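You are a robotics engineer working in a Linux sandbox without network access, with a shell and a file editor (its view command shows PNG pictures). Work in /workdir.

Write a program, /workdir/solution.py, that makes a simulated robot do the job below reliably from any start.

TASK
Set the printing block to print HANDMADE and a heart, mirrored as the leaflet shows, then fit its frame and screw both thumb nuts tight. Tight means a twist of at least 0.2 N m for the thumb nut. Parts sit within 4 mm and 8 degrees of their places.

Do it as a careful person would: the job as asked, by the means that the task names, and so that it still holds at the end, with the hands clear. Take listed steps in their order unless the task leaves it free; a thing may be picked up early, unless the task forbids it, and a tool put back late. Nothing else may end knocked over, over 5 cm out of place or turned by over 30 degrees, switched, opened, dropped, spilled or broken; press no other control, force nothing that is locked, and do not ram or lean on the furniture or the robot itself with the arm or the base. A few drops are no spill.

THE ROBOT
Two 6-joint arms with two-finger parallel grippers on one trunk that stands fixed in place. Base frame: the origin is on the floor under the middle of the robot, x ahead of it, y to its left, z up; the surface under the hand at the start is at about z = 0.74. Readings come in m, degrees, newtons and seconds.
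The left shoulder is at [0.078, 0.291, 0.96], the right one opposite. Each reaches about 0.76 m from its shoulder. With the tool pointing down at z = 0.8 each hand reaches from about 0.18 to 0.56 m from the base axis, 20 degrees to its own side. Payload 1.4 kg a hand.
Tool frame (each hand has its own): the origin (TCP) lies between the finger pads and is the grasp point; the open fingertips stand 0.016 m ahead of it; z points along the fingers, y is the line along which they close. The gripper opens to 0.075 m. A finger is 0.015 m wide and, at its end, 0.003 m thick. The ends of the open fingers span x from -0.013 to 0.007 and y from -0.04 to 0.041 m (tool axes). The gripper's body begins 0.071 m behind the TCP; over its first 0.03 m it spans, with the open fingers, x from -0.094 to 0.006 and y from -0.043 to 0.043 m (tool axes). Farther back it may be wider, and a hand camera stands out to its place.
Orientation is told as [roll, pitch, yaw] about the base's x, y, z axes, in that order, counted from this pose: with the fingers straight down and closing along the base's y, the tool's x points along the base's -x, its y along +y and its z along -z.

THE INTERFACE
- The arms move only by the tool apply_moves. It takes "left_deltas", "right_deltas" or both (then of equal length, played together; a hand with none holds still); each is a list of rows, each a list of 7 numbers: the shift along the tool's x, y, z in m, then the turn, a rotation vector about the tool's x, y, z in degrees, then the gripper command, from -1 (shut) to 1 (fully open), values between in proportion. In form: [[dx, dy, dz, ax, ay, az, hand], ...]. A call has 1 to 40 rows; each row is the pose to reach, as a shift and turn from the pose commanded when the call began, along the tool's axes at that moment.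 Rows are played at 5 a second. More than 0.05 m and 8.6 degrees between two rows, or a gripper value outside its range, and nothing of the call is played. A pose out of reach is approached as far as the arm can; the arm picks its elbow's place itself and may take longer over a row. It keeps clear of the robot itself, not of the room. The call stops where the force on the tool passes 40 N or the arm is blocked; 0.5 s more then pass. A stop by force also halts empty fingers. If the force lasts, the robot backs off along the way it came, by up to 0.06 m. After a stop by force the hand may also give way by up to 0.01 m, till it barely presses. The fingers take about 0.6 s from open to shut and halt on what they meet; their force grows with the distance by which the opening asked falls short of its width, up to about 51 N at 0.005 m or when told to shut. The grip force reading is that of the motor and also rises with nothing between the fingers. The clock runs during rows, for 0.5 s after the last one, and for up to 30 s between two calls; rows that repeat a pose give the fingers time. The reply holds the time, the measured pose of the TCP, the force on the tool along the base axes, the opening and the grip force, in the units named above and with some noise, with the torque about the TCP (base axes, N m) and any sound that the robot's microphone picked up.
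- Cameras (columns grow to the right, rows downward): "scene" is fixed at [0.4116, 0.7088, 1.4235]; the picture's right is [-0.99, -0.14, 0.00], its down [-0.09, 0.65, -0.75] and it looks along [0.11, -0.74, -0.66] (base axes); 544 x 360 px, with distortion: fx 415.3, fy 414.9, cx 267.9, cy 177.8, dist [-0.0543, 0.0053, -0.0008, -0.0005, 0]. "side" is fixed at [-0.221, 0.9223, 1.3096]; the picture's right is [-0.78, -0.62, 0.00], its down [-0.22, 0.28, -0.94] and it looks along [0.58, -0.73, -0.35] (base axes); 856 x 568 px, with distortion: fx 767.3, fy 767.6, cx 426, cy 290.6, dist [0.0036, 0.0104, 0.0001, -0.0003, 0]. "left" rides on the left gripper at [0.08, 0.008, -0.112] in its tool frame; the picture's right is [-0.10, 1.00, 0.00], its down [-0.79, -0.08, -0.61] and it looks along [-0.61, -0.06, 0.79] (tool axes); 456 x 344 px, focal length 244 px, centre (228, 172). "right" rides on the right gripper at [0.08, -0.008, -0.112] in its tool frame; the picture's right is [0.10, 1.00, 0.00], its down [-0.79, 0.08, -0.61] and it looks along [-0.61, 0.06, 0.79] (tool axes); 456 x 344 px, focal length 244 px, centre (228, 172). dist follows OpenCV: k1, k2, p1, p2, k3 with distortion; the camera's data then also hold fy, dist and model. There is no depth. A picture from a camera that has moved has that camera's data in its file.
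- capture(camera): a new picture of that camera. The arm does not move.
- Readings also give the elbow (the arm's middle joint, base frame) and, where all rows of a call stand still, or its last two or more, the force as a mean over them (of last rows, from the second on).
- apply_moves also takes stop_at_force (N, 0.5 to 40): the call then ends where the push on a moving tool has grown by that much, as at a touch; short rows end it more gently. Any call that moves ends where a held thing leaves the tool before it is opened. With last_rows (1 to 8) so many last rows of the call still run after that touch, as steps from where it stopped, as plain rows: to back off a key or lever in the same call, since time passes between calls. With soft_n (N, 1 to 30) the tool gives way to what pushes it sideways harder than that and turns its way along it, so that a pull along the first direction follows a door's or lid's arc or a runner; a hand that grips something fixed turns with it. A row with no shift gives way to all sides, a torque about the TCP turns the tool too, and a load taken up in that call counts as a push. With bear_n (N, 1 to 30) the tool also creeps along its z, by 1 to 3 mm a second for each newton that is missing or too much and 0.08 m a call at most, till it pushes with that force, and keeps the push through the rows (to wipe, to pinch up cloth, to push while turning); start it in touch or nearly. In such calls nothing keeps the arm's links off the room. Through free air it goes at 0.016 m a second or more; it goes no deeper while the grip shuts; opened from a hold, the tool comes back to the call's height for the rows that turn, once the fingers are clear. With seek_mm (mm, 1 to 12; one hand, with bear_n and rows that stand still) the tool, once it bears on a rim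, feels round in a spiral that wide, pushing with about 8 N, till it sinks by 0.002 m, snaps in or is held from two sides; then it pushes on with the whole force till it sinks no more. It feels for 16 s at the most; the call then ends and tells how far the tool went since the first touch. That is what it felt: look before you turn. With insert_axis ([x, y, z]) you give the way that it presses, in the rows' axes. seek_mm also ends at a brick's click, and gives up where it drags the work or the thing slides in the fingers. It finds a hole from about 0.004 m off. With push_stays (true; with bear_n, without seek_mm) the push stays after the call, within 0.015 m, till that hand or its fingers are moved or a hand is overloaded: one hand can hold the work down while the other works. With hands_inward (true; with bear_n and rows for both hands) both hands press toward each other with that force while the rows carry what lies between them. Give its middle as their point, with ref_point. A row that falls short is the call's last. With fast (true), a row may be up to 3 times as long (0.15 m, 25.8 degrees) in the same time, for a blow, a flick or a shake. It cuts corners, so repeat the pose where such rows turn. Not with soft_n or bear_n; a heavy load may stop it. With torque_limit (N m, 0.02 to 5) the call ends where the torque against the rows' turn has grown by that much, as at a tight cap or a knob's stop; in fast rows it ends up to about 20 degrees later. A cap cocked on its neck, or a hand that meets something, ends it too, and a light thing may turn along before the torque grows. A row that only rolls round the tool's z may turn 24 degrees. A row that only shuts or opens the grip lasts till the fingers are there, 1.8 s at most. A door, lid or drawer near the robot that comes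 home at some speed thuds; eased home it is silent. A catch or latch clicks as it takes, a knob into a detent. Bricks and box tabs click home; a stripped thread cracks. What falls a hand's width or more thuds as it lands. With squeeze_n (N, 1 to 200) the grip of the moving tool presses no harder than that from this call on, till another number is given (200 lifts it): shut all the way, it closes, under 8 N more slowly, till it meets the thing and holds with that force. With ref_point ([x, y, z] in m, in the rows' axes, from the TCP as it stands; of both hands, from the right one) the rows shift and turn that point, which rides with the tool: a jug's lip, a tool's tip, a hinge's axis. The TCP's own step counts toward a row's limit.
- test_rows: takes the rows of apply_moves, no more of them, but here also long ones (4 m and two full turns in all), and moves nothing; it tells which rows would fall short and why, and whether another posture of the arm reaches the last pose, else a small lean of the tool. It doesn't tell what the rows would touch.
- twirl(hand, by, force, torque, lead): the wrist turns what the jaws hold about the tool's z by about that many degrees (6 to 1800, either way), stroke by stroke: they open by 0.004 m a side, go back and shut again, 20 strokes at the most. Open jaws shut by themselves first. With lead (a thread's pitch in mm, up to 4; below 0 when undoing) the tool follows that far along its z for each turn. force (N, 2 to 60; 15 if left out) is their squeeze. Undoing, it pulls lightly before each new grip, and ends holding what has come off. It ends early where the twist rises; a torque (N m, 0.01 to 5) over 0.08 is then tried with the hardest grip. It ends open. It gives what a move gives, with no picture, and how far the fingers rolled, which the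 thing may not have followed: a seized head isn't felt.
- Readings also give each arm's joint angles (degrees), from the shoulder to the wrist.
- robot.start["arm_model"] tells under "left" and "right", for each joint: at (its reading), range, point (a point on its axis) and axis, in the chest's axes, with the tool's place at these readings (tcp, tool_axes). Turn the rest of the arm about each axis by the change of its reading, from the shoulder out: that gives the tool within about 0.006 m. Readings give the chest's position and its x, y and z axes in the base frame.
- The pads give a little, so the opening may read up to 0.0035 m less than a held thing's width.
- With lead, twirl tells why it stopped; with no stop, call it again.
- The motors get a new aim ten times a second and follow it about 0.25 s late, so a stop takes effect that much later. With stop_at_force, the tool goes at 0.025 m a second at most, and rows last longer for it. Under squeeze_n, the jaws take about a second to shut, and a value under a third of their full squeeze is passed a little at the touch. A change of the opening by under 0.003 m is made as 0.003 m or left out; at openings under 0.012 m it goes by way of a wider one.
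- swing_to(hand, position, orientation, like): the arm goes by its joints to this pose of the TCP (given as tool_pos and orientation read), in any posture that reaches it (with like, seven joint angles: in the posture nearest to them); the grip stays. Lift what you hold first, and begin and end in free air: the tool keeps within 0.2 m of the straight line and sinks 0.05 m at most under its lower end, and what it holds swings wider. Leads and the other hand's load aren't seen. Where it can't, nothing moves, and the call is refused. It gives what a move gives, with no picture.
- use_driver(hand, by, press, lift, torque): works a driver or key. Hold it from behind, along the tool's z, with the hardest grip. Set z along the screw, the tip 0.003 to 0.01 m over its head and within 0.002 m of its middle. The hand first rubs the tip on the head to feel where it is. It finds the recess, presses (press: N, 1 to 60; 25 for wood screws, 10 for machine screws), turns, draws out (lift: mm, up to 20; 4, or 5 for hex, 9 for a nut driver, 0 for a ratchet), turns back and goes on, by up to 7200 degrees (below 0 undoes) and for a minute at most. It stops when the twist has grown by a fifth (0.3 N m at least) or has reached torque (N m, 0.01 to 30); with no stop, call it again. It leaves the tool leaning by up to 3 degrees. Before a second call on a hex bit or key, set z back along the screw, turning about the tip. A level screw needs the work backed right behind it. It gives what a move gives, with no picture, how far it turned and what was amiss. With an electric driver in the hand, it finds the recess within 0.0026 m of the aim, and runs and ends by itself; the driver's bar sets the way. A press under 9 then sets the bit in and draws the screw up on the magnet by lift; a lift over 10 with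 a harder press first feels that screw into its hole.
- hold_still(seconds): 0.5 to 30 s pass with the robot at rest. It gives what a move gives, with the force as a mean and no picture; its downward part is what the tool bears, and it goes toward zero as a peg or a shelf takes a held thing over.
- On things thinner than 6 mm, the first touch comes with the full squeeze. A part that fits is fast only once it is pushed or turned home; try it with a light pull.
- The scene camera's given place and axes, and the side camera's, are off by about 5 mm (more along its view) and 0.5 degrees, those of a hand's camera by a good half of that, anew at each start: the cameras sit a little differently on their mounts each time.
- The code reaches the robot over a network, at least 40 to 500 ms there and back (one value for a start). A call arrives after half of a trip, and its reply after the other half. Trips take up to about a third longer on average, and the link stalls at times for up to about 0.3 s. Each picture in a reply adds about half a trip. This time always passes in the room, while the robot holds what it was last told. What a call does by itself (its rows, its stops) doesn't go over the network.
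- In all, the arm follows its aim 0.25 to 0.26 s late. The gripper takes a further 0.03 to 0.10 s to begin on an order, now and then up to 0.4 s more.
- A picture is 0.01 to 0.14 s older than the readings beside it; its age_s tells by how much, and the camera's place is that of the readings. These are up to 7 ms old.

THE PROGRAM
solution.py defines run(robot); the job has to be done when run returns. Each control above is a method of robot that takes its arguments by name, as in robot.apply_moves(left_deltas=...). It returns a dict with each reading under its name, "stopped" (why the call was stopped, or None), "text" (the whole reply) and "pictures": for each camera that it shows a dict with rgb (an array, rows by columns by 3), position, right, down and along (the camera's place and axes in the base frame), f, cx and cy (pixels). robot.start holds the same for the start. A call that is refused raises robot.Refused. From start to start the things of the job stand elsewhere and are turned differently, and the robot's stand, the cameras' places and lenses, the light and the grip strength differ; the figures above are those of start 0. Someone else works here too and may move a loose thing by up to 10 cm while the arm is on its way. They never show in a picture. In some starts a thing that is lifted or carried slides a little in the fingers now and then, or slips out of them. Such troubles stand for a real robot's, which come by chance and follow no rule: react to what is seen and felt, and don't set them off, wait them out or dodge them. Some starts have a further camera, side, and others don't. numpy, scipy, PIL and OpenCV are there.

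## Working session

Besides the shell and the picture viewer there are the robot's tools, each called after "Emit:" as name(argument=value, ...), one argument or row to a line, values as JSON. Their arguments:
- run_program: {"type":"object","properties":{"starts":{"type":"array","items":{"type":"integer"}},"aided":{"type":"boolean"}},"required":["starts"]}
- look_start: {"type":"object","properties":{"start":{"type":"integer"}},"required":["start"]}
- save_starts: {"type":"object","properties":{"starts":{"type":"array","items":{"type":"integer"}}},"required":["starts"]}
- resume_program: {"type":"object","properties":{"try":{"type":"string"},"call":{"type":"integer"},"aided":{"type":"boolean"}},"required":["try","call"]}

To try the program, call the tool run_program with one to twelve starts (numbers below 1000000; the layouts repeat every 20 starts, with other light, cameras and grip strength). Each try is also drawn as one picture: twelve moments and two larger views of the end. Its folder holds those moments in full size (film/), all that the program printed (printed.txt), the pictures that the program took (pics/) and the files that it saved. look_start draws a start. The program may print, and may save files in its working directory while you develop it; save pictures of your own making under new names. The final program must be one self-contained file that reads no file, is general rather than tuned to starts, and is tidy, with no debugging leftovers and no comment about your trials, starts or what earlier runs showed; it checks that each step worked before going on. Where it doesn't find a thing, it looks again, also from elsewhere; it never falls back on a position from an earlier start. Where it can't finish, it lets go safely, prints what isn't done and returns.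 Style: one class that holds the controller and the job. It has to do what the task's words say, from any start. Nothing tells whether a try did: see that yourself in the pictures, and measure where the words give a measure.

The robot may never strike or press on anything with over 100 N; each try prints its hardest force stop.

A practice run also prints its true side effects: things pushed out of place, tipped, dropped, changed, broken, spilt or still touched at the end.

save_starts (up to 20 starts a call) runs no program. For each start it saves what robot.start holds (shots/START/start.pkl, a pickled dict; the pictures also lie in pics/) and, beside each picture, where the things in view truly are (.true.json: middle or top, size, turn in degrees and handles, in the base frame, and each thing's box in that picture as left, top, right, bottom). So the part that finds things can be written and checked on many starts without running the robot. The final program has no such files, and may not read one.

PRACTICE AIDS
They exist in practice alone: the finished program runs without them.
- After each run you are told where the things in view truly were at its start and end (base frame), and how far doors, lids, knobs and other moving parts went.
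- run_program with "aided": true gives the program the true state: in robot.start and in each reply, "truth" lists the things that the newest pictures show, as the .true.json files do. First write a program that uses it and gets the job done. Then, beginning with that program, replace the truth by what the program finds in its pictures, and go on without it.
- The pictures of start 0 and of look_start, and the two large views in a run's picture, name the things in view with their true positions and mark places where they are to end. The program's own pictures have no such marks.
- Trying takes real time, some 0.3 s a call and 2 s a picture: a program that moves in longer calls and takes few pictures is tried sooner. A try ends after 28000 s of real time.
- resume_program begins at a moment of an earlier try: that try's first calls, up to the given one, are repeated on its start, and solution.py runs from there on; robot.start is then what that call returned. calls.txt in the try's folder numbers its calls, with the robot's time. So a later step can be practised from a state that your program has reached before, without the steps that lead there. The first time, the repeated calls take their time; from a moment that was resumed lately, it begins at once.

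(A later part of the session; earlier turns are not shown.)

```bash
cd /workdir && cat src/p2_vision.py src/p3_search.py
```

```text
class Vision:
    # ------------------------------------------------------------------ fitting the model to a picture

    @staticmethod
    def make_body(kind, pose, covariance=None, parent=None, shape=None):
        return Record(kind=kind, shape=shape or SHAPES.get(kind), pose=pose, covariance=covariance, parent=parent,
                      letter=None, sureness=0.0, lost=False, agreement=0.0, shown=0)

    @staticmethod
    def chain(body):
        """A body and all that it rides on."""
        while body is not None:
            yield body
            body = body.parent

    def place_of(self, body):
        """A body's pose in the world."""
        pose = np.eye(4)
        for link in self.chain(body):
            pose = link.pose @ pose
        return pose

    def rides_on(self, body, other):
        return any(link is other for link in self.chain(body))

    @staticmethod
    def make_view(picture, carrier, mount):
        """A picture without lens distortion, from a camera that sits on this carrier."""
        rgb, f = np.asarray(picture["rgb"], np.float32), picture["f"]
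        middle = np.array([picture["cx"], picture["cy"]]) - 0.5
        if picture.get("dist") is not None:
            lens, plain = (np.array([[f, 0, middle[0]], [0, fy, middle[1]], [0, 0, 1]]) for fy in (picture["fy"], f))
            rgb = cv2.undistort(rgb, lens, np.asarray(picture["dist"], float), None, plain)
        return Record(rgb=rgb, f=f, middle=middle, carrier=carrier, mount=mount, size=np.array(rgb.shape[1::-1]), scores=None, fitted=False)

    @staticmethod
    def features(rgb):
        logs = np.log(np.maximum(rgb, 0) + 8)
        return np.stack([logs.mean(-1), logs[..., 0] - logs[..., 1], logs[..., 1] - logs[..., 2]], -1)

    @staticmethod
    def project(view, local):
        """Pixels of points that are given in the camera's frame."""
        return view.f * local[..., :2] / np.maximum(local[..., 2:], 1e-4) + view.middle

    @staticmethod
    def rays(view, pixels):
        return np.concatenate([(pixels - view.middle) / view.f, np.ones_like(pixels[..., :1])], -1)

    def in_camera(self, view, body=None):
        return inverse(view.carrier.pose @ view.mount) @ self.place_of(body)

    def cast(self, view, bodies, pixels):
        """What the model shows at these pixels: body index (-1: none), face, material and depth."""
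        rays = self.rays(view, pixels.reshape(-1, 2))
        index, face = np.full(len(rays), -1), np.zeros(len(rays), int)
        material, depth = np.full(len(rays), TABLE), np.full(len(rays), np.inf)
        for number, body in enumerate(bodies):
            pose = self.in_camera(view, body)
            origin = inverse(pose)[:3, 3]
            for part in body.shape.parts:
                cone = apply(pose, part.corners)
                near = np.arange(len(rays))
                if cone[:, 2].min() > 0.005:
                    flat = cone[:, :2] / cone[:, 2:]
                    low, high = flat.min(0), flat.max(0)
                    near = np.flatnonzero((rays[:, 0] >= low[0]) & (rays[:, 0] <= high[0]) & (rays[:, 1] >= low[1]) & (rays[:, 1] <= high[1]))
                if not len(near):
                    continue
                slope = rays[near] @ (pose[:3, :3] @ part.planes[:, :3].T)
                slope[np.abs(slope) < 1e-12] = 1e-12
                reach = -(part.planes[:, :3] @ origin + part.planes[:, 3]) / slope
                entries = np.where(slope < 0, reach, -np.inf)
                entry, which = entries.max(1), entries.argmax(1)
                hit = (entry <= np.where(slope > 0, reach, np.inf).min(1)) & (entry > 0) & (entry < depth[near])
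                rows = near[hit]
                index[rows], face[rows], material[rows], depth[rows] = number, part.faces[which[hit]], part.material, entry[hit]
        return [a.reshape(pixels.shape[:-1]) for a in (index, face, material, depth)]

    def visible_edges(self, view, bodies, clear=2.2):
        """The edge pieces that the model shows with plain faces on both sides."""
        owner = np.concatenate([np.full(len(b.shape.pieces), n) for n, b in enumerate(bodies)])
        number = np.concatenate([np.arange(len(b.shape.pieces)) for b in bodies])
        own = np.concatenate([b.shape.pieces for b in bodies])
        local = np.concatenate([apply(self.in_camera(view, b), b.shape.pieces) for b in bodies])
        ends = self.project(view, local)
        length = np.linalg.norm(ends[:, 1] - ends[:, 0], axis=1)
        keep = (local[..., 2].min(1) > 0.02) & (length > 1.5) & np.all((ends > 4) & (ends < view.size - 5), axis=(1, 2))
        owner, number, own, local, ends, length = (a[keep] for a in (owner, number, own, local, ends, length))
        middle, along = self.project(view, local.mean(1)), ends[:, 1] - ends[:, 0]
        normal = np.c_[-along[:, 1], along[:, 0]] / length[:, None]
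        probes = (middle[:, None, None] + np.array([-0.3, 0.3])[:, None, None] * along[:, None, None]
                  + np.array([-clear, -0.7, 0.7, clear])[:, None] * normal[:, None, None])
        index, face, material, depth = self.cast(view, bodies, probes)
        name = index * 100 + face
        keep = np.all(name[..., :2] == name[:, :1, :1], axis=(1, 2)) & np.all(name[..., 2:] == name[:, :1, 2:3], axis=(1, 2))
        keep &= name[:, 0, 1] != name[:, 0, 2]
        gap = depth[:, :, 1:3].mean(1) - local[..., 2].mean(1)[:, None]
        keep &= np.any((index[:, 0, 1:3] == owner[:, None]) & (np.abs(gap) < 0.006), axis=1) & (gap.min(1) > -0.006)
        wide = middle[:, None] + 4 * np.array([[1, 0], [-1, 0], [0, 1], [0, -1]])
        by_finger = np.any(self.cast(view, [b for b in bodies if b.kind == "hand"], wide)[0] >= 0, axis=1)
        keep &= ~by_finger | np.array([self.rides_on(b, view.carrier) for b in bodies])[owner]
        return Record(owner=owner[keep], number=number[keep], point=own.mean(1)[keep], middle=middle[keep], along=along[keep],
                      normal=normal[keep], length=length[keep], sides=material[keep, 0, 1:3])

    def find_edges(self, view, edges, radius):
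        """Searches across each piece for its step in colour; adds the offset found and its spread."""
        across = np.arange(-radius - 3, radius + 3.01, 0.5)
        spots = (edges.middle[:, None, None] + across[:, None, None] * edges.normal[:, None, None]
                 + np.linspace(-0.4, 0.4, 5)[:, None] * edges.along[:, None, None]).astype(np.float32)
        flat = spots.reshape(len(spots), -1, 2)
        profile = cv2.remap(view.rgb, flat[..., 0], flat[..., 1], cv2.INTER_CUBIC, borderMode=cv2.BORDER_REPLICATE)
        profile = profile.reshape(*spots.shape[:3], 3).mean(2)
        slope = gaussian_filter1d(self.features(profile), 1.5, axis=1, order=1) * 2
        weights = np.array([0.35, 1.0, 0.8])
        wanted = (LOOKS[edges.sides[:, 1]] - LOOKS[edges.sides[:, 0]]) * weights
        contrast = np.linalg.norm(wanted, axis=1)
        score = np.einsum("nmc,nc->nm", slope * weights, wanted) / np.maximum(contrast, 1e-6)[:, None]
        plain = contrast < 1e-6
        score[plain] = 0.35 * np.abs(slope[plain, :, 0])
        peak = (score >= np.roll(score, 1, 1)) & (score > np.roll(score, -1, 1)) & (np.abs(across) <= radius)
        best = np.argmax(np.where(peak, score * np.exp(-0.7 * (across / radius) ** 2), -1), axis=1).clip(6, len(across) - 7)
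        rows = np.arange(len(best))
        strength = np.where(peak[rows, best], score[rows, best], 0)
        light = np.maximum(profile, 0) ** GAMMA
        step = light[rows, best + 4] - light[rows, best - 4]
        rise = np.einsum("nmc,nc->nm", gaussian_filter1d(light, 1.2, axis=1, order=1), step / (np.linalg.norm(step, axis=1, keepdims=True) + 1e-6))
        near = best[:, None] + np.arange(-3, 4)
        top = near[rows, np.argmax(rise[rows[:, None], near], axis=1)]
        before, at, after = (rise[rows, top + k] for k in (-1, 0, 1))
        height = np.linalg.norm(profile[rows, best + 4] - profile[rows, best - 4], axis=1) + 1e-6
        edges.offset = across[top] + 0.25 * np.clip((before - after) / np.minimum(before - 2 * at + after, -1e-6), -1, 1)
        edges.found = (strength > np.where(plain, 0.02, 0.12 * contrast)) & (at >= np.maximum(before, after)) & (height > 8)
        edges.spread = np.sqrt((0.2 ** 2 + (8 / height) ** 2) * np.maximum(1, 8 / edges.length))

    def edge_slopes(self, view, bodies, edges, free):
        """Where the edges lie in the picture, and how they shift with the six numbers of each free body."""
        slots = {id(body): slice(6 * k, 6 * k + 6) for k, body in enumerate(free)}
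        rows, pixels = np.zeros((len(edges.owner), 6 * len(free))), np.zeros((len(edges.owner), 2))
        camera = view.carrier.pose @ view.mount
        for number in np.unique(edges.owner):
            mine, body = edges.owner == number, bodies[number]
            point = apply(self.place_of(body), edges.point[mine])
            local, way = apply(inverse(camera), point), edges.normal[mine]
            pixels[mine] = self.project(view, local)
            pull = (np.c_[way, -np.sum(way * local[:, :2], 1) / local[:, 2]] * view.f / local[:, 2:]) @ camera[:3, :3].T
            for link, sign in [(link, 1) for link in self.chain(body)] + [(view.carrier, -1)]:
                if id(link) in slots:
                    axes, lever = self.place_of(link.parent)[:3, :3], point - self.place_of(link)[:3, 3]
                    rows[mine, slots[id(link)]] += sign * np.c_[pull @ axes, np.cross(lever, pull) @ axes]
        return pixels, rows

    def fit(self, view, bodies, free, radii):
        """Fits the free bodies to the picture's edges. Returns the edges and the new covariance of each free body."""
        prior = block_diag(*[np.linalg.inv(body.covariance) for body in free])
        starts, state, normal = [body.pose for body in free], np.zeros(len(prior)), prior
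        for radius in radii:
            edges = self.visible_edges(view, bodies)
            edges.good = np.zeros(len(edges.owner), bool)
            if not len(edges.owner):
                break
            self.find_edges(view, edges, radius)
            seen = edges.middle + edges.offset[:, None] * edges.normal
            pixels, rows = self.edge_slopes(view, bodies, edges, free)
            offsets, before = np.sum((seen - pixels) * edges.normal, 1), state
            for tolerance in (radius / 2, radius / 3, radius / 5, radius / 8):
                misfit = offsets - rows @ (state - before)
                scale = np.hypot(tolerance, 1.5 * edges.spread)
                weight = edges.found / (edges.spread ** 2 + (tolerance / 2) ** 2) / (1 + (misfit / scale) ** 2) ** 2 / 3
                normal = rows.T @ (rows * weight[:, None]) + prior
                state = state + np.linalg.solve(normal, rows.T @ (weight * misfit) - prior @ state)
            edges.misfit, edges.weight, edges.rows = offsets - rows @ (state - before), weight, rows
            edges.good = edges.found & (np.abs(edges.misfit) < 0.8)
            for body, start, step in zip(free, starts, state.reshape(-1, 6)):
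                body.pose = moved(start, step)
        covariance = np.linalg.inv(normal)
        return edges, [covariance[k:k + 6, k:k + 6] for k in range(0, len(prior), 6)]

class Search:
    # ------------------------------------------------------------------ finding things by their colours

    def colour_scores(self, view, bodies):
        """For each pixel and material, how well they agree (-1 to 1); 0 where a hand is in the way."""
        if view.scores is None:
            looks = self.features(cv2.GaussianBlur(view.rgb, (0, 0), 0.7))
            material = self.render(view, [b for b in bodies if b.kind in ("board", "hand")], 4)[2]
            sample = looks[2::4, 2::4][material == BOARD]
            if len(sample) > 200:
                view.carrier.green = np.median(sample[sample[:, 1] <= np.median(sample[:, 1])], axis=0)
            looks -= view.carrier.green
            distance = np.stack([np.sum(np.square((looks - look) / LOOK_WIDTHS), -1) for look in LOOKS.astype(np.float32)], -1)
            scores = np.exp(-0.25 * (distance - distance.min(-1, keepdims=True)))
            view.scores = np.stack([scores[..., [k] + ALSO_SHOWS.get(k, [])].max(-1) for k in range(len(LOOKS))], -1) * 2 - 1
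            view.free = cv2.resize((material != FINGER).astype(np.uint8), tuple(view.size), interpolation=cv2.INTER_NEAREST)
            view.scores *= view.free[..., None]
        return view.scores

    def render(self, view, bodies, step):
        """The model's picture at every so many pixels."""
        columns, rows = (np.arange(step // 2, size, step, dtype=float) for size in view.size)
        return self.cast(view, bodies, grid(columns, rows).reshape(len(rows), len(columns), 2))

    def align_roughly(self, view, bodies, span):
        """Turns the camera by up to this angle so that the model's colours cover the picture's."""
        width, height = view.size
        pixels = grid(np.arange(-40.0, width + 40, 5), np.arange(-40.0, height, 5))
        material = self.cast(view, [b for b in bodies if b.kind != "hand" and not self.rides_on(b, view.carrier)], pixels)[2]
        scores = self.colour_scores(view, bodies)
        scores = ((scores - scores[view.free > 0].mean(0)) * view.free[..., None]).astype(np.float32)
        rays, best, step = self.rays(view, pixels), np.zeros(3), span / 3
        steps = grid(*[np.arange(-3, 4)] * 3)
        for blur in (4, 2, 1):
            soft = np.pad(cv2.GaussianBlur(scores, (0, 0), blur), ((1, 1), (1, 1), (0, 0)))
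            tries = best + steps * step
            spots = self.project(view, rays @ Rotation.from_rotvec(tries).as_matrix()).round().astype(int) + 1
            total = soft[spots[..., 1].clip(0, height + 1), spots[..., 0].clip(0, width + 1), material].sum(1)
            best, step = tries[np.argmax(total)], step / 3
        view.carrier.pose = view.carrier.pose @ view.mount @ turn(*best) @ inverse(view.mount)

    def ground_point(self, view, pixel, height):
        """Where the ray through this pixel meets the level plane at this height."""
        camera = view.carrier.pose @ view.mount
        ray = self.rays(view, np.asarray(pixel, float)) @ camera[:3, :3].T
        return camera[:3, 3] + ray * ((height - camera[2, 3]) / np.minimum(ray[..., 2:], -1e-3))

    def coverage(self, view, bodies, body):
        """How well the colours agree where the model shows this body (-1 to 1), and what share of it shows."""
        outline = self.project(view, apply(self.in_camera(view, body), body.shape.corners))
        low, high = outline.min(0), outline.max(0)
        pixels = grid(*np.linspace(low, high, 30).T)
        pixels = pixels[self.cast(view, [body], pixels)[0] == 0]
        inside = pixels[np.all((pixels >= 0) & (pixels <= view.size - 1), axis=1)]
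        index, _, material, _ = self.cast(view, [body] + [b for b in bodies if b is not body], inside)
        columns, rows = inside[index == 0].round().astype(int).T
        if not len(rows):
            return 0.0, 0.0
        return self.colour_scores(view, bodies)[rows, columns, material[index == 0]].mean(), len(rows) / len(pixels)

    def stray_blobs(self, view, bodies, kind):
        """Pixel middles of the patches in this kind's colour that no known body accounts for, largest first."""
        material, shape = MAIN_MATERIAL[kind], SHAPES[kind]
        mask = self.colour_scores(view, bodies)[..., material] > 0.8
        shown = self.render(view, bodies, 2)[2]
        known = np.isin(shown, (BOARD, CRADLE, TABLE) if kind != "frame" else (BOARD, CRADLE), invert=True)
        mask &= cv2.resize(cv2.dilate(known.astype(np.uint8), np.ones((3, 3))), tuple(view.size), interpolation=cv2.INTER_NEAREST) == 0
        count, _, stats, middles = cv2.connectedComponentsWithStats(cv2.morphologyEx(mask.astype(np.uint8), cv2.MORPH_CLOSE, np.ones((3, 3))))
        points = self.ground_point(view, middles, shape.middle[2])
        area = stats[:, 4] * (apply(inverse(view.carrier.pose @ view.mount), points)[:, 2] / view.f / shape.radius) ** 2
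        on_board = apply(inverse(self.board.pose), points)
        keep = (np.abs(on_board[:, 1]) < 0.45) & (on_board[:, 0] > -0.28) & (on_board[:, 0] < 0.16) & (area > 0.08) & (stats[:, 4] > 8)
        return [middles[k] for k in np.argsort(-area) if k and keep[k]]

    def match(self, view, bodies, kind, poses, reach):
        """Slides each pose over the picture by up to reach pixels. Returns the best pose and its merit (up to 1)."""
        trial = self.make_body(kind, poses[0])
        middle = apply(self.in_camera(view, trial), trial.shape.middle)
        radius = view.f * trial.shape.radius * np.linalg.norm(middle) / middle[2] ** 2
        step = max(1.0, radius / 40)
        half, slide = int(radius / step) + 4, int(np.ceil(reach / step))
        centre, line = self.project(view, middle), np.arange(-half - slide, half + slide + 1) * step
        window = (centre + grid(line, line).reshape(len(line), len(line), 2)).astype(np.float32)
        scores = self.colour_scores(view, bodies)
        materials = {part.material for part in trial.shape.parts}
        patches = {k: cv2.remap(np.ascontiguousarray(scores[..., k], np.float32), window, None, cv2.INTER_LINEAR) for k in materials}
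        index, _, material, depth = self.cast(view, [b for b in bodies if b.kind not in ("board", "cradle")], window)
        rim = np.where(index < 0, -np.maximum(patches[MAIN_MATERIAL[kind]], 0), 0).astype(np.float32)
        for patch in patches.values():
            patch[index >= 0] = np.where(depth < middle[2], 0, -0.3)[index >= 0]
        best = (-np.inf, poses[0], None, 1)
        for trial.pose in poses:
            index, _, material, _ = self.cast(view, [trial], window[slide:-slide, slide:-slide])
            inside = (index == 0).astype(np.float32)
            total = cv2.matchTemplate(rim, cv2.dilate(inside, np.ones((7, 7))) - inside, cv2.TM_CCORR)
            for k in materials:
                total += cv2.matchTemplate(patches[k], (material == k).astype(np.float32), cv2.TM_CCORR)
            _, peak, _, spot = cv2.minMaxLoc(total)
            if peak > best[0]:
                best = (peak, trial.pose, (np.array(spot) - slide) * step, inside.sum())
        peak, pose, slid, area = best
        height = apply(pose, trial.shape.middle)[2]
        return shift(*(self.ground_point(view, centre + slid, height) - self.ground_point(view, centre, height))) @ pose, peak / max(area, 1)

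    @staticmethod
    def resting_pose(kind, rest, yaw, point, height):
        """The pose of a thing that lies that way up, with its middle over this point."""
        shape, pose = SHAPES[kind], turn(0, 0, yaw) @ rest
        pose[:2, 3] = point[:2] - apply(pose, shape.middle)[:2]
        pose[2, 3] = height - apply(pose, shape.corners)[:, 2].min()
        return pose

    def locate(self, view, bodies, kind, pixel, rests=(np.eye(4),), heights=None):
        """The pose in which a thing of this kind best explains the patch at this pixel, and its merit."""
        shape, found = SHAPES[kind], []
        under = [b for b in bodies if b.kind == "holder" and self.cast(view, [b], pixel[None])[0][0] == 0]
        heights = heights or ((0.0, CRADLE_TOP, HOLDER_TOP) if kind == "frame" else (0.0, HOLDER_TOP) if under else (0.0,))
        for rest, height in product(rests, heights):
            lift = apply(self.resting_pose(kind, rest, 0, np.zeros(2), height), shape.middle)[2]
            point = self.ground_point(view, pixel, lift)
            reach = 0.6 * shape.radius * view.f / np.linalg.norm(point - (view.carrier.pose @ view.mount)[:3, 3])
            step = 20 * DEG if shape.radius < 0.05 else 6 * DEG
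            circle_of_turns = np.pi if abs(rest[2, 2]) > 0.9 else 2 * np.pi
            yaws = np.arange(0, circle_of_turns, step) - np.pi / 2 if kind != "nut" or abs(rest[2, 2]) < 0.9 else [0.0]
            for _ in range(2):
                pose, merit = self.match(view, bodies, kind, [self.resting_pose(kind, rest, yaw, point, height) for yaw in yaws], reach)
                point, reach, step = apply(pose, shape.middle), reach / 3, step / 4
                yaws = yaw_of(pose @ inverse(rest)) + step * np.arange(-2, 3)
            found.append((merit, pose))
        merit, pose = max(found, key=lambda pair: pair[0])
        return pose, merit

    def read_letter(self, view, bodies, block):
        """The letter on a block, whether the block is the other way round than its pose says, and how sure that is."""
        pose = self.in_camera(view, block)
        eye = inverse(pose)[:3, 3] - [0, 0, 35 * MM]
        right, up = grid((np.arange(34) - 16.5) / 2, (18.5 - np.arange(38)) / 2).T
        pixels = self.project(view, apply(pose, np.c_[up, -right, np.full(len(up), 35.0)] * MM)).reshape(38, 34, 2)
        probes = pixels[4:-4:7, 4:-4:6]
        if (eye[2] < 0.45 * np.linalg.norm(eye) or view.f * eye[2] / (eye @ eye) < 0.55 / MM or pixels.min() < 0 or np.any(pixels > view.size - 1)
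                or np.any(self.cast(view, [block] + [b for b in bodies if b is not block], probes)[0] != 0)):
            return None, False, 0.0
        ink = -cv2.remap(view.rgb[..., 1].copy(), pixels.astype(np.float32), None, cv2.INTER_CUBIC)
        merits = sorted(((cv2.matchTemplate(ink[::way, ::way].copy(), glyph_image(letter), cv2.TM_CCOEFF_NORMED).max(), letter, way < 0)
                         for letter in GLYPHS for way in ((1,) if letter in SAME_UPSIDE_DOWN else (1, -1))), reverse=True)
        return merits[0][1], merits[0][2], (merits[0][0] - merits[1][0]) * (merits[0][0] > 0.55)
```

```bash
cd /workdir && cat src/p4_arms.py src/p5_look.py
```

```text
class Arms:
    # ------------------------------------------------------------------ the arms and their errors

    @staticmethod
    def world_pose(axes, position):
        pose = shift(*(np.asarray(position) - [0, 0, BOARD_HEIGHT]))
        pose[:3, :3] = Rotation.from_matrix(axes).as_matrix()
        return pose

    def camera_pose(self, picture):
        return self.world_pose(np.c_[picture["right"], picture["down"], picture["along"]], picture["position"])

    def tool_pose(self, reply, name):
        axes = Rotation.from_euler("xyz", reply[name + "_orientation"], degrees=True).as_matrix()
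        return self.world_pose(axes @ DOWN[:3, :3], reply[name + "_tool_pos"])

    def make_arm(self, name):
        """The arm as a chain of six joints, whose angles are counted from the stretched, upright pose."""
        start = self.robot.start
        model = start["arm_model"][name]
        used = np.any(model["axis"], axis=1)
        chest = np.asarray(start["chest position"])
        points, axes = np.array(model["point"])[used] + chest - [0, 0, BOARD_HEIGHT], np.array(model["axis"])[used]
        tool = self.world_pose(np.array(model["tool_axes"]).T, np.array(model["tcp"]) + chest)
        wrist = points[5] + axes[5] * ((points[4] - points[5]) @ axes[5])
        radial = np.cross(axes[1], [0, 0, 1])
        radial *= np.sign(radial @ (wrist - points[0]))
        across = np.cross([0, 0, 1], radial)
        signs = np.sign(np.sum(axes * [[0, 0, 1], across, across, across, radial, -tool[:3, 2]], axis=1))
        axes = axes * signs[:, None]
        flat = (points - points[0]) @ (1j * radial + [0, 0, 1])
        drop = ((wrist - points[0]) @ (1j * radial + [0, 0, 1]) - flat[3]) / np.exp(1j * np.arctan2(-axes[4, 2], axes[4] @ radial))
        arm = Record(name=name, side=1 if name == "left" else -1, held=None, calibrated=False)
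        arm.links = np.array([points[0], [flat[1].imag, 0, flat[1].real], [0, 0, abs(flat[2] - flat[1])],
                              [0, 0, abs(flat[3] - flat[2])], [drop.imag, 0, drop.real], [0, 0, 0]])
        arm.flange = DOWN @ shift(*-apply(inverse(tool), wrist))
        ranges = (np.array(model["range"])[used] - np.array(model["at"])[used, None]) * DEG * signs[:, None]
        arm.limits = np.sort(ranges, axis=1) + self.solve(arm, tool)[:, None]
        arm.limits[2, 0] = max(arm.limits[2, 0], LEAST_BEND)
        read = self.tool_pose(start, name)
        arm.nominal_mount = arm.mount = inverse(read) @ self.camera_pose(start["pictures"][name])
        arm.errors, arm.error_covariance = np.zeros(len(ERROR_SPREADS)), np.diag(ERROR_SPREADS ** 2)
        arm.joints = arm.aim = arm.command = arm.seen_at = self.solve(arm, read)
        arm.bias, arm.drag, arm.opening, arm.grip = np.zeros(6), np.zeros(6), start[name + "_opening"], FULL_OPENING
        arm.hand = self.make_body("hand", read, shape=hand_shape(round(arm.opening / MM)))
        return arm

    @staticmethod
    def forward(arm, joints):
        """The tool's pose for these joint angles, and each joint's axis and place."""
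        pose, axes, points = np.broadcast_to(np.eye(4), joints.shape[:-1] + (4, 4)), [], []
        for link, axis, angle in zip(arm.links, (2, 1, 1, 1, 0, 2), np.moveaxis(joints, -1, 0)):
            step, a, b = np.array(np.broadcast_to(shift(*link), pose.shape)), (axis + 1) % 3, (axis + 2) % 3
            step[..., a, a] = step[..., b, b] = np.cos(angle)
            step[..., a, b], step[..., b, a] = -np.sin(angle), np.sin(angle)
            pose = pose @ step
            axes.append(pose[..., :3, axis])
            points.append(pose[..., :3, 3])
        return pose @ arm.flange, np.stack(axes, -2), np.stack(points, -2)

    @staticmethod
    def solve(arm, poses):
        """The joint angles for these tool poses; the elbow's bend comes out negative beyond the arm's reach."""
        poses = poses @ inverse(arm.flange)
        wrist, up, ahead = poses[..., :3, 3] - arm.links[0], poses[..., :3, 2], poses[..., :3, 0]
        azimuth = np.arctan2(wrist[..., 1], wrist[..., 0])
        cos, sin = np.cos(azimuth), np.sin(azimuth)
        pitch = np.arctan2(up[..., 0] * cos + up[..., 1] * sin, up[..., 2])
        tilt = np.arcsin(np.clip(up[..., 0] * sin - up[..., 1] * cos, -1, 1))
        hinge = np.stack([cos * np.cos(pitch), sin * np.cos(pitch), -np.sin(pitch)], -1)
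        roll = np.arctan2(np.sum(np.cross(hinge, ahead) * up, -1), np.sum(hinge * ahead, -1))
        flat = arm.links @ [1j, 0, 1]
        span = wrist[..., 2] + 1j * np.hypot(wrist[..., 0], wrist[..., 1]) - flat[1] - flat[4] * np.exp(1j * pitch)
        upper, fore = flat[2].real, flat[3].real
        cosine = (np.abs(span) ** 2 - upper ** 2 - fore ** 2) / (2 * upper * fore)
        bend = np.arccos(np.clip(cosine, -1, 1)) - np.maximum(cosine - 1, 0)
        shoulder = np.angle(span / (upper + fore * np.exp(1j * bend)))
        return np.stack([azimuth, shoulder, bend, pitch - shoulder - bend, tilt, roll], -1)

    @staticmethod
    def room(arm, joints):
        """How far these joint angles stay from the nearest limit."""
        return np.minimum(joints - arm.limits[:, 0], arm.limits[:, 1] - joints).min(-1)

    def joint_errors(self, arm, joints):
        """By how much the joints truly differ from their readings, and the weight's torque that bends them."""
        pose, axes, points = self.forward(arm, joints)
        levers = (pose @ HAND_WEIGHT_AT)[..., None, :3] - points
        torques = np.sum(axes * np.cross(levers, [0, 0, -10.0]), -1)
        return arm.errors[OFFSETS] + arm.errors[FLEX] * torques, torques

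    def end_errors(self, arm, joints):
        """The error at the arm's base, and at its tool; what was last seen of the latter fades with the distance."""
        nearness = np.exp(-np.linalg.norm((joints - arm.seen_at) / FADING, axis=-1).min())
        return moved(np.eye(4), arm.errors[BASE]), moved(np.eye(4), arm.errors[MOUNT] + nearness * arm.errors[PLAY]), nearness

    def true_pose(self, arm, joints):
        base, tool, _ = self.end_errors(arm, joints)
        return base @ self.forward(arm, joints + self.joint_errors(arm, joints)[0])[0] @ tool

    def joints_for(self, arm, poses):
        """The joint readings at which the tool truly has these poses."""
        joints = arm.aim
        for _ in range(2):
            base, tool, _ = self.end_errors(arm, joints)
            joints = self.solve(arm, inverse(base) @ poses @ inverse(tool))
            joints = joints - self.joint_errors(arm, joints)[0]
        return joints

    def predict_hand(self, arm):
        """Sets the hand's pose and covariance from the readings. Returns how the pose shifts with the errors."""
        keep = np.ones(len(arm.errors))
        keep[PLAY] = self.end_errors(arm, arm.joints)[2]
        arm.errors, arm.seen_at = arm.errors * keep, arm.joints
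        keep[PLAY] *= 0.8
        arm.error_covariance = arm.error_covariance * np.outer(keep, keep) + np.diag((1 - keep ** 2 + 1e-4) * ERROR_SPREADS ** 2)
        pose = arm.hand.pose = self.true_pose(arm, arm.joints)
        offsets, torques = self.joint_errors(arm, arm.joints)
        _, axes, points = self.forward(arm, arm.joints + offsets)
        by_joint = np.c_[np.cross(axes, pose[:3, 3] - points), axes].T
        by_base, by_tool = np.eye(6), block_diag(pose[:3, :3], pose[:3, :3])
        by_base[:3, 3:] = np.cross(np.eye(3), pose[:3, 3]).T
        slopes = np.c_[by_joint, by_joint * torques, by_base, by_tool, by_tool]
        arm.hand.covariance = slopes @ arm.error_covariance @ slopes.T
        return slopes

    @staticmethod
    def learn_errors(arm, slopes, step, before, after):
        """Updates the arm's errors from the step by which a picture moved the hand's pose."""
        gain = arm.error_covariance @ slopes.T @ np.linalg.inv(before)
        arm.errors = arm.errors + gain @ step
        arm.error_covariance = arm.error_covariance - gain @ (before - after) @ gain.T

    # ------------------------------------------------------------------ moving

    def take_readings(self, reply):
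        self.reply = reply
        for arm in self.arms:
            arm.joints, arm.opening = self.solve(arm, self.tool_pose(reply, arm.name)), reply[arm.name + "_opening"]
            arm.hand.pose, arm.hand.shape = self.true_pose(arm, arm.joints), hand_shape(max(0, round(arm.opening / MM)))

    def play(self, arm, path, **options):
        """Plays a list of joint angles, leading each joint by its friction. Returns whether all of it was played."""
        commands, last = [], arm.aim
        for joints in path:
            arm.drag = np.clip(arm.drag + (joints - last) / (0.05 * DEG), -1, 1)
            commands.append(joints + FRICTION * arm.drag - arm.bias)
            last = joints
        for first in range(0, len(commands), 40):
            origin, chunk = self.forward(arm, arm.command)[0], np.array(commands[first:first + 40])
            steps = [step_to(np.eye(4), inverse(origin) @ pose) for pose in self.forward(arm, chunk)[0]]
            rows = [[*map(float, step[:3]), *map(float, step[3:] / DEG), float(2 * arm.grip / FULL_OPENING - 1)] for step in steps]
            self.take_readings(self.robot.apply_moves(**{arm.name + "_deltas": rows}, **options))
            if self.reply["stopped"]:
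                arm.command = arm.aim = arm.joints
                return False
            arm.command = chunk[-1]
        arm.aim = last
        return True

    def aimed_pose(self, arm):
        return self.true_pose(arm, arm.aim)

    def line(self, arm, start, goal, pace=25 * MM):
        """Joint angles along the straight way between two true poses, eased at both ends."""
        step = step_to(start, goal)
        count = int(1.5 * max(np.linalg.norm(step[:3]) / pace, np.linalg.norm(step[3:]) / (6.5 * DEG))) + 1
        shares = np.linspace(0, 1, count + 1)[1:]
        return [self.joints_for(arm, moved(start, share * step)) for share in shares * shares * (3 - 2 * shares)]

    def glide(self, arm, *goals, pace=25 * MM, free=True):
        """Moves straight through these true poses. In free air, the miss at the end corrects later moves."""
        path, start = [], self.aimed_pose(arm)
        for goal in goals:
            path, start = path + self.line(arm, start, goal, pace), goal
        if self.room(arm, np.array(path)).min() < -3 * DEG:
            raise Trouble("a pose is out of reach")
        done = self.play(arm, path + path[-1:])
        if done and free:
            arm.bias = arm.bias + 0.5 * (arm.joints - arm.aim)
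        return done

    def set_opening(self, arm, opening, squeeze=200):
        arm.grip = opening
        self.play(arm, [arm.aim] * 3, squeeze_n=squeeze)

class Look:
    # ------------------------------------------------------------------ looking

    def scene(self):
        return [body for body in self.bodies if not body.lost] + [arm.hand for arm in self.arms]

    def of_kind(self, kind):
        return [body for body in self.bodies if body.kind == kind]

    def in_view(self, view, body):
        local = apply(self.in_camera(view, body), body.shape.corners)
        pixels = self.project(view, local[local[:, 2] > 0.02])
        return len(pixels) > 0 and np.all(pixels.max(0) > 0) and np.all(pixels.min(0) < view.size)

    def capture(self, name):
        return self.robot.capture(camera=name)["pictures"][name]

    def look(self, arm):
        """Takes a picture with this hand's camera and brings the hand, its errors and all things in view up to date."""
        picture = self.capture(arm.name)
        arm.joints = self.solve(arm, self.camera_pose(picture) @ inverse(arm.nominal_mount))
        slopes = self.predict_hand(arm)
        view = self.make_view(picture, arm.hand, arm.mount)
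        if not arm.calibrated and arm.opening > FULL_OPENING - MM:
            self.calibrate_mount(arm, view)
        predicted, before = arm.hand.pose, arm.hand.covariance
        if self.register(view):
            self.learn_errors(arm, slopes, step_to(predicted, arm.hand.pose), before, arm.hand.covariance)
            self.check_bodies(view)
        return view

    def calibrate_mount(self, arm, view):
        """Finds where the camera truly sits, from the outline of the open fingers."""
        fingers = self.make_body("fingers", np.eye(4), spread(3, 3, 3, 0, 0, 0), arm.hand, hand_shape(round(FULL_OPENING / MM), True))
        edges, _ = self.fit(view, [fingers], [fingers], (10, 6, 4, 3, 2))
        if edges.good.sum() > 0.4 * len(fingers.shape.pieces):
            arm.mount = view.mount = inverse(fingers.pose) @ arm.mount
            arm.calibrated = True

    def register(self, view):
        """Fits the camera and the things in view, with a wide search if the narrow one fails. Returns whether it worked."""
        bodies = [body for body in self.scene() if body.kind == "hand" or self.in_view(view, body)]
        free = [view.carrier] + [body for body in bodies if body.kind != "hand" and body.covariance is not None]
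        saved = [(body.pose, body.covariance) for body in free]
        sway = np.sqrt(np.diag(view.carrier.covariance))
        doubt = view.f * (sway[3:].max() + sway[:3].max() / np.linalg.norm(self.in_camera(view, self.board)[:3, 3]))
        for wide in (False, True) if doubt < 5 else (True,):
            for body, (pose, covariance) in zip(free, saved):
                body.pose, body.covariance = pose, covariance + self.unrest(body) * (25 if wide else 1)
            if wide and view.carrier.kind == "hand":
                self.align_roughly(view, bodies, 8 * DEG if doubt > 5 else 3 * DEG)
            view.edges, covariances = self.fit(view, bodies, free, (12, 8, 5, 3, 2) if wide else (5, 3, 2))
            around = np.array([not self.rides_on(body, view.carrier) for body in bodies])[view.edges.owner]
            view.fitted = view.edges.good[around].sum() >= max(15, (0.4 if wide else 0.6) * around.sum())
            if view.fitted:
                break
        for body, (pose, covariance), new in zip(free, saved, covariances):
            body.pose, body.covariance = (body.pose, new) if view.fitted else (pose, covariance)
        for body in self.bodies:
            mine = np.array([other is body for other in bodies])[view.edges.owner]
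            body.shown, body.agreement = mine.sum() * view.fitted, view.edges.good[mine].sum() / max(1, mine.sum())
        return view.fitted

    @staticmethod
    def unrest(body):
        """How much a thing may shift unnoticed between two pictures."""
        if body.kind in ("hand", "camera"):
            return spread(0.2, 0.2, 0.2, 0.05, 0.05, 0.05)
        if body.parent is not None and body.parent.kind == "hand":
            return spread(0.15, 0.05, 0.15, 0.2, 0.4, 0.1)
        return spread(0.2, 0.2, 0, 0, 0, 0.1 if body.shape.radius > 0.05 else 0.5 * (body.kind == "block"))

    def check_bodies(self, view):
        """Marks the things that should show but don't."""
        bodies = self.scene()
        for body in bodies:
            if body.kind in ("holder", "frame", "block", "nut") and body.shown >= 4 and body.agreement < 0.5:
                merit, share = self.coverage(view, bodies, body)
                body.lost = merit < 0 and share > 0.3

    def look_from_afar(self, picture=None):
        view = self.make_view(picture or self.capture("scene"), self.scene_camera, np.eye(4))
        self.register(view)
        return view

    def find_board(self, picture):
        """Starts the map with the board, the holder and the frame as the fixed camera shows them."""
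        self.scene_camera = self.make_body("camera", self.camera_pose(picture), spread(2, 2, 2, 0.2, 0.2, 0.2))
        view = self.make_view(picture, self.scene_camera, np.eye(4))
        self.board, self.bodies = self.make_body("board", shift(0.5, 0, 0)), []
        self.colour_scores(view, [self.board] + self.scene())
        for kind in ("board", "holder", "frame"):
            found = [self.locate(view, self.scene(), kind, pixel, heights=(CRADLE_TOP if kind == "frame" else 0.0,))
                     for pixel in self.stray_blobs(view, self.scene(), kind)[:3]]
            pose, merit = max(found, key=lambda pair: pair[1], default=(None, 0.0))
            if merit < 0.35:
                raise Trouble(f"the {kind} is not in sight")
            pose = pose @ turn(0, 0, np.pi * (pose[0, 0] < 0))
            self.bodies.append(self.make_body(kind, pose, spread(20, 40, 0, 0, 0, 3) if kind == "board" else spread(5, 5, 0, 0, 0, 2)))
            self.board = self.bodies[0]
        _, self.holder, self.frame = self.bodies
        self.look_from_afar(picture)
        self.bodies.append(self.make_body("cradle", shift(0, 0, -CRADLE_TOP) @ self.frame.pose))

    def find_strays(self, view, kind, rests=(np.eye(4),)):
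        """The things of this kind in the picture that the map lacks, fitted but not yet entered in it."""
        found = []
        for pixel in self.stray_blobs(view, self.scene(), kind)[:12] if view.fitted else ():
            bodies = self.scene() + found
            if self.cast(view, found, pixel[None])[0][0] >= 0:
                continue
            pose, merit = self.locate(view, bodies, kind, pixel, rests)
            body = self.make_body(kind, pose, spread(3, 3, 0, 0, 0, 10 * (kind != "nut")))
            if merit > 0.25:
                edges, (body.covariance,) = self.fit(view, [body] + bodies, [body], (4, 3, 2))
                mine = edges.owner == 0
                body.shown, body.agreement = mine.sum(), edges.good[mine].sum() / max(1, mine.sum())
                merit, share = self.coverage(view, bodies, body)
                if merit > 0.3 and share > 0.8 and body.agreement > 0.4:
                    body.covariance = body.covariance + 25 * self.unrest(body)
                    found.append(body)
        return found

    def read_letters(self, view):
        for block in self.of_kind("block"):
            if not block.lost and block.shown and block.agreement > 0.4:
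                letter, reversed_, sureness = self.read_letter(view, self.scene(), block)
                if sureness > max(0.08, block.sureness):
                    block.letter, block.sureness = letter, sureness
                    block.pose = block.pose @ turn(0, 0, np.pi * reversed_)
```

```bash
cd /workdir && cat x1.py fake.py build.py dev.py; ls runs | tail -20; ls runs/007_start3 runs/007_start3/film
```

```text
import pickle, time
SC=np.array([1e3,1e3,1e3,1/DEG,1/DEG,1/DEG])
def tool(x,y,z,psi,lean=0,out=0): return shift(x*MM,y*MM,z*MM)@turn(0,-out*DEG,0)@turn(0,0,psi*DEG)@DOWN@turn(0,lean*DEG,0)
class X(PrintingBlockSetter):
    def __init__(s,robot):
        s.robot=robot; s.arms=[s.make_arm(n) for n in('left','right')]; s.log=[]
    def capture(s,name):
        r=s.robot.capture(camera=name); s.pic=r['pictures'][name]; s.truth=r.get('truth'); return s.pic
    def look(s,arm,tag=''):
        t=time.process_time(); p=s.true_pose(arm,arm.joints); v=super().look(arm)
        print('look',len(s.log),tag,arm.name,v.fitted,len(v.edges.good),v.edges.good.mean().round(2),'inn',step_to(p,arm.hand.pose)*SC,'%.2fs'%(time.process_time()-t),[(b.kind,b.letter) for b in s.bodies if b.lost])
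        s.log.append(pickle.dumps(dict(tag=tag,arm=arm,pic=s.pic,truth=s.truth,bodies=s.bodies,arms=s.arms,edges=v.edges))); return v
    def goj(s,arm,pose):
        q=s.joints_for(arm,pose); n=int(max(np.abs(q-arm.aim).sum()/(7*DEG),np.linalg.norm(step_to(s.aimed_pose(arm),pose)[:3])/0.025))+1
        if s.room(arm,q)<0: print('no room',s.room(arm,q)/DEG,q/DEG); return
        s.play(arm,[arm.aim+(q-arm.aim)*k/n for k in list(range(1,n+1))+[n]])
def run(robot):
    np.set_printoptions(precision=2,suppress=True,linewidth=200)
    s=X(robot); s.find_board(robot.start['pictures']['scene']); L,R=s.arms
    for b in s.bodies: print(b.kind,step_to(np.eye(4),b.pose)*SC)
    for arm in s.arms:
        print(arm.links,arm.limits.T/DEG)
        for x,y,z,psi,lean in [(-60,120,130,0,0),(0,215,110,0,0),(70,215,90,0,-20)]:
            s.goj(arm,s.holder.pose@tool(x,y*arm.side,z,psi,lean)); v=s.look(arm,'survey')
            for kind in('nut','block'): s.bodies+=s.find_strays(v,kind)
            s.read_letters(v); print([(b.letter,round(b.sureness,2)) for b in s.of_kind('block')],len(s.of_kind('nut')))
        print('mount',arm.calibrated,step_to(arm.nominal_mount,arm.mount)*SC)
        if arm is R: s.goj(arm,tool(280,-400,160,0))
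        else: s.goj(arm,tool(280,400,160,0))
    for b in s.bodies: print(b.kind,b.letter,step_to(np.eye(4),inverse(s.holder.pose)@b.pose)*SC)
    rng=np.random.default_rng(0); c=s.holder.pose@tool(0,0,90,-90,-25); s.goj(L,c); s.look(L,'c')
    global FRICTION
    F=FRICTION
    for name,f in(('comp',1),('none',0),('half',0.6)):
        FRICTION=F*f
        for amp in (10,2,0.7):
            E=[]
            for k in range(14):
                g=shift(*rng.uniform(-amp,amp,3)*MM)@c; s.glide(L,g,pace=8*MM); E.append(np.r_[step_to(g,L.hand.pose)*SC,(L.joints-L.aim)/DEG])
                if k%5==4 and f==1: s.look(L,'jit')
            print(name,amp,'rms',np.sqrt(np.mean(np.square(E[2:]),0)),'bias',L.bias/DEG)
    pickle.dump(s.log,open('log.pkl','wb'))
"""Local stand-in for the robot: python3 fake.py START [hook.py]. Ray-cast pictures, joint offsets, attach-on-grip physics."""
import sys,pickle,json,os,time,numpy as np,cv2
from scipy.spatial.transform import Rotation
S={}; exec(compile(open('/workdir/solution.py').read(),'solution.py','exec'),S); globals().update({k:v for k,v in S.items() if not k.startswith('__')})
LAY=[('H',80,-185,6),('M',10,-185,-4),('E',-60,-185,183),('D',80,-245,177),('A',10,-245,3),('K',-60,-245,0),('N',80,185,-3),('heart',10,185,180),('D',-60,185,4),('L',80,245,5),('A',10,245,2),('T',-60,245,-6)]
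class Fake:
    class Refused(Exception): pass
    def __init__(s,n):
        s.start=st=pickle.load(open(f'/workdir/shots/{n}/start.pkl','rb')); s.rng=np.random.default_rng(n)
        V=s.V=object.__new__(PrintingBlockSetter); V.robot=s; s.arms={h:V.make_arm(h) for h in('left','right')}; s.calls=s.pics=0; s.t=0; s.hook=None; s.worst={}
        t=[t for t in json.load(open(f'/workdir/shots/{n}/pics/000_scene.true.json'))['things'] if t['name']=='type holder'][0]
        W=shift(*t['centre'][:2])@turn(0,0,(t['yaw']+90)*DEG); b=V.make_body
        s.B=[b('board',W@shift(.045)),b('cradle',W@shift(.135)),b('holder',W),b('frame',W@shift(.135,0,.012)),b('nut',W@shift(-.073,.044)),b('nut',W@shift(-.073,-.044))]
        for l,x,y,a in LAY: s.B.append(b('block',W@shift(x*MM,y*MM)@turn(0,0,a*DEG))); s.B[-1].letter=l
        for a in s.arms.values():
            a.off=s.rng.normal(size=6)*np.array([.5,.8,.8,2,1,1])*DEG; a.mount=shift(*s.rng.normal(size=3)*2*MM)@a.mount; a.cmd=V.forward(a,a.joints)[0]; a.opening=.075; s.put(a,a.cmd)
        st['pictures']['scene']=s.capture('scene')['pictures']['scene']
    def put(s,a,pose):
        q=s.V.solve(a,pose)
        if s.V.room(a,q)<-10*DEG or q[2]<0 or np.any(np.delete(np.minimum(q-a.limits[:,0],a.limits[:,1]-q),2)<0): print('FAKE out of reach',a.name,(q/DEG).round())
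        a.joints=q; a.read=s.V.forward(a,q)[0]; a.hand.pose=s.V.forward(a,q+a.off)[0]; a.hand.shape=hand_shape(round(a.opening/MM))
    def reply(s):
        r=dict(stopped=None,text='',clock=s.t,pictures={})
        for h,a in s.arms.items():
            r[h+'_tool_pos']=list((a.read[:3,3]+[0,0,.748]).round(4)); r[h+'_orientation']=list(Rotation.from_matrix(a.read[:3,:3]@DOWN[:3,:3].T).as_euler('xyz',degrees=True).round(1))
            r[h+'_opening']=a.opening; r[h+'_grip_force']=20*(a.held is not None); r[h+'_contact_force']=r[h+'_mean force']=[0,0,0]; r[h+'_ft_torque']=[0,0,0]
        return r
    def jaw(s,a,w):
        if a.held is not None and w>a.opening+.001:
            b=a.held; P=s.V.place_of(b); b.parent=None; a.held=None; k=np.argmax(abs(P[2,:3])); up=P[:3,k]*np.sign(P[2,k]); c=np.cross(up,[0,0,1])
            P=moved(P,np.r_[0,0,0,c/max(np.linalg.norm(c),1e-9)*np.arccos(min(1,up[2]))]); l=apply(inverse(s.B[2].pose),P[:3,3]); on=abs(l[0])<.03 and abs(l[1])<.128
            z={'block':.012 if abs(l[0])<.002 else .024,'frame':.024,'nut':.037}[b.kind] if on else 0; dz=z-apply(P,b.shape.corners)[:,2].min()
            print('FAKE release',b.kind,b.letter,'at',(l*1e3).round(1),'drop %.1f tilt %.1f'%(-dz*1e3,np.arccos(min(1,up[2]))/DEG)); b.pose=shift(0,0,dz)@P
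        if a.held is None and w<a.opening:
            for b in s.B[3:]:
                P=inverse(a.hand.pose)@s.V.place_of(b); g=apply(inverse(P),grid([-.004,0,.004],np.linspace(-a.opening/2,a.opening/2,80),[3*MM,8*MM,13*MM]))
                hit=np.any([np.all(g@p.planes[:,:3].T+p.planes[:,3]<0,1) for p in b.shape.parts],0)
                if hit.sum()>20 and b.parent is None:
                    y=apply(P,g[hit])[:,1]
                    if np.ptp(y)>w:
                        if b.kind=='block':
                            k=np.argmax(abs(P[1,:3])); ax=P[:3,k]*np.sign(P[1,k]); P=moved(P,np.r_[0,0,0,np.cross(ax,[0,1,0])]); P=shift(0,-apply(P,[0,0,.024])[1])@P
                        else: P=shift(0,-(y.max()+y.min())/2)@P
                        b.pose=P; b.parent=a.hand; a.held=b; a.opening=np.ptp(y); break
        if a.held is None: a.opening=w
    def touch(s,a):
        for who in [a.hand]+([a.held] if a.held else []):
            pts=apply(s.V.place_of(who),np.vstack([who.shape.corners,who.shape.pieces.mean(1)]))
            d={'ground':pts[:,2].min()}
            for b in s.B[1:]:
                if b is not a.held and np.linalg.norm(s.V.place_of(b)[:3,3]-a.hand.pose[:3,3])<.25:
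                    g=apply(inverse(s.V.place_of(b)),pts); d[b.kind+str(b.letter)]=min((g@p.planes[:,:3].T+p.planes[:,3]).max(1).min() for p in b.shape.parts)
            for k,x in d.items():
                if x<-.0025 and s.worst.get((who.kind,k))!=s.calls: s.worst[who.kind,k]=s.calls; print('FAKE hit call',s.calls,a.name,who.kind,k,round(x*1e3,1))
    def apply_moves(s,**kw):
        s.calls+=1
        for h,a in s.arms.items():
            rows=kw.get(h+'_deltas')
            if rows:
                assert len(rows)<=40; last=np.eye(4)
                for r in rows:
                    T=moved(np.eye(4),np.r_[r[:3],np.array(r[3:6])*DEG]); d=step_to(last,T); last=T; assert -1<=r[6]<=1
                    assert np.linalg.norm(d[:3])<=.05 and np.linalg.norm(d[3:])<=8.6*DEG,('row too long',d)
                    q0=s.V.solve(a,a.cmd@T); q=np.clip(a.joints,q0-FRICTION,q0+FRICTION); s.put(a,s.V.forward(a,q)[0]); s.jaw(a,(r[6]+1)/2*.075); s.touch(a)
                a.cmd=a.cmd@T; s.t+=len(rows)*.2+.5; s.put(a,a.read)
        if s.hook: s.hook(s)
        return s.reply()
    def hold_still(s,seconds): return s.reply()
    def capture(s,camera):
        s.pics+=1; V=s.V; P=dict(s.start['pictures'][camera]); P.pop('dist',None)
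        if camera in s.arms: a=s.arms[camera]; C=a.read@a.nominal_mount; v=V.make_view(P,a.hand,a.mount); P.update(position=(C[:3,3]+[0,0,.748]).round(4),right=C[:3,0],down=C[:3,1],along=C[:3,2])
        else: v=V.make_view(P,V.make_body('camera',V.camera_pose(P)@shift(.003,.002,.004)),np.eye(4))
        w,h=v.size; px=(grid(np.arange(w*2.),np.arange(h*2.)).reshape(h*2,w*2,2)-.5)/2; B=s.B+[a.hand for a in s.arms.values()]
        idx,face,mat,dep=V.cast(v,B,px); F=LOOKS[mat].copy(); F[...,0]+=np.where(np.isin(mat,(WALNUT,BEECH,METAL,BRASS)),((face*7)%5-2)*.13,0)
        for n,b in enumerate(B):
            m=(idx==n)&(mat==PAD)
            if b.kind=='block' and m.any():
                l=apply(inverse(V.in_camera(v,b)),V.rays(v,px[m])*dep[m][:,None])/MM; ink=glyph_image(b.letter)[(16-l[:,0]*2).astype(int).clip(0,31),(14-l[:,1]*2).astype(int).clip(0,27)]>.5
                F[m]=np.where(ink[:,None],LOOKS[RED if b.letter=='heart' else NAVY],F[m])
        F+=[4.8,-.04,.15]; g=F[...,0]-(F[...,1]-F[...,2])/3; rgb=np.maximum(np.exp(np.stack([g+F[...,1],g,g-F[...,2]],-1))-8,0).astype(np.float32)
        P['rgb']=(cv2.GaussianBlur(cv2.resize(rgb**2.2,(w,h),interpolation=cv2.INTER_AREA),(0,0),.6)**(1/2.2)+s.rng.normal(size=(h,w,3))*1.5).clip(0,255).astype(np.uint8)
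        cv2.imwrite(f'/workdir/tmp/fake/{s.pics:03d}_{camera}.png',P['rgb'][...,::-1]); return dict(pictures={camera:P},text='')
if __name__=='__main__':
    os.makedirs('/workdir/tmp/fake',exist_ok=True); os.chdir('/workdir/tmp/fake'); f=Fake(int(sys.argv[1]))
    if len(sys.argv)>2: exec(open('/workdir/'+sys.argv[2]).read())
    S['run'](f); print('FAKE end',f.calls,'calls',f.pics,'pics',round(f.t),'s')
"""build.py [extra files]: joins src/p*.py into solution.py (one class); extra files are appended as they are."""
import sys,glob,re
out=''; first=True
for f in sorted(glob.glob('/workdir/src/p*.py')):
    s=open(f).read()
    m=re.match(r'class \w+:\n',s)
    if m:
        s=s[m.end():]
        if first: s='class PrintingBlockSetter:\n    """Holds the map of the kit, the two arms and the job."""\n\n'+s; first=False
    out+=s
for f in sys.argv[1:]: out+='\n\n'+open(f).read()
open('/workdir/solution.py','w').write(out.rstrip()+'\n')
import pickle, importlib, sys, json, time, glob
exec(''.join(open(f'/workdir/src/{n}.py').read() for n in ('p0_head','p1_geom','p2_vision','p3_search')))
class VV(Vision,Search): pass
np.set_printoptions(precision=2,suppress=True,linewidth=200)
V=VV(); body=V.make_body; SC=np.array([1e3,1e3,1e3,1/DEG,1/DEG,1/DEG])
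def campose(P):
    T=np.eye(4); T[:3,:3]=Rotation.from_matrix(np.c_[P['right'],P['down'],P['along']]).as_matrix(); T[:3,3]=P['position']; return T
def toolpose(r,h):
    T=np.eye(4); T[:3,:3]=Rotation.from_euler('xyz',r[h+'_orientation'],degrees=True).as_matrix()@np.diag([-1,1,-1.]); T[:3,3]=r[h+'_tool_pos']; return T
LAY=[('H',80,-185,6),('M',10,-185,-4),('E',-60,-185,183),('D',80,-245,177),('A',10,-245,3),('K',-60,-245,0),('N',80,185,-3),('*',10,185,180),('D',-60,185,4),('L',80,245,5),('A',10,245,2),('T',-60,245,-6)]
def scene():
    B=[body('board',shift(.0448)),body('cradle',shift(.135)),body('holder',np.eye(4)),body('frame',shift(.135,0,.012)),body('nut',shift(-.073,.044)),body('nut',shift(-.073,-.044))]
    return B+[body('block',shift(x*MM,y*MM)@turn(0,0,a*DEG)) for n,x,y,a in LAY]
def world(truth):
    t=[t for t in truth if t['name']=='type holder'][0]; return shift(t['centre'][0],t['centre'][1],0.748)@turn(0,0,(t['yaw']+90)*DEG)
def draw(view,E,sc=3):
    im=cv2.resize(view.rgb.clip(0,255).astype(np.uint8)[...,::-1],None,fx=sc,fy=sc,interpolation=cv2.INTER_CUBIC)
    for m,a,f,r in zip(E.middle,E.along,E.found,E.misfit):
        c=(255,0,0) if not f else (0,255,0) if abs(r)<0.6 else (0,0,255)
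        cv2.line(im,tuple((((m-a*0.35+0.5)*sc-0.5)*16).round().astype(int)),tuple((((m+a*0.35+0.5)*sc-0.5)*16).round().astype(int)),c,1,cv2.LINE_AA,4)
    return im
002_start0
003_start4
004_start0
004_start8
005_start8
006_start3
006_start8
007_start3
007_start8
runs/007_start3:
calls.txt
film
film.png
log.pkl
pics
printed.txt
solution.py

runs/007_start3/film:
00_0s.png
01_27s.png
02_43s.png
03_63s.png
04_80s.png
05_96s.png
06_108s.png
07_129s.png
08_153s.png
09_180s.png
10_202s.png
11_231s.png
```

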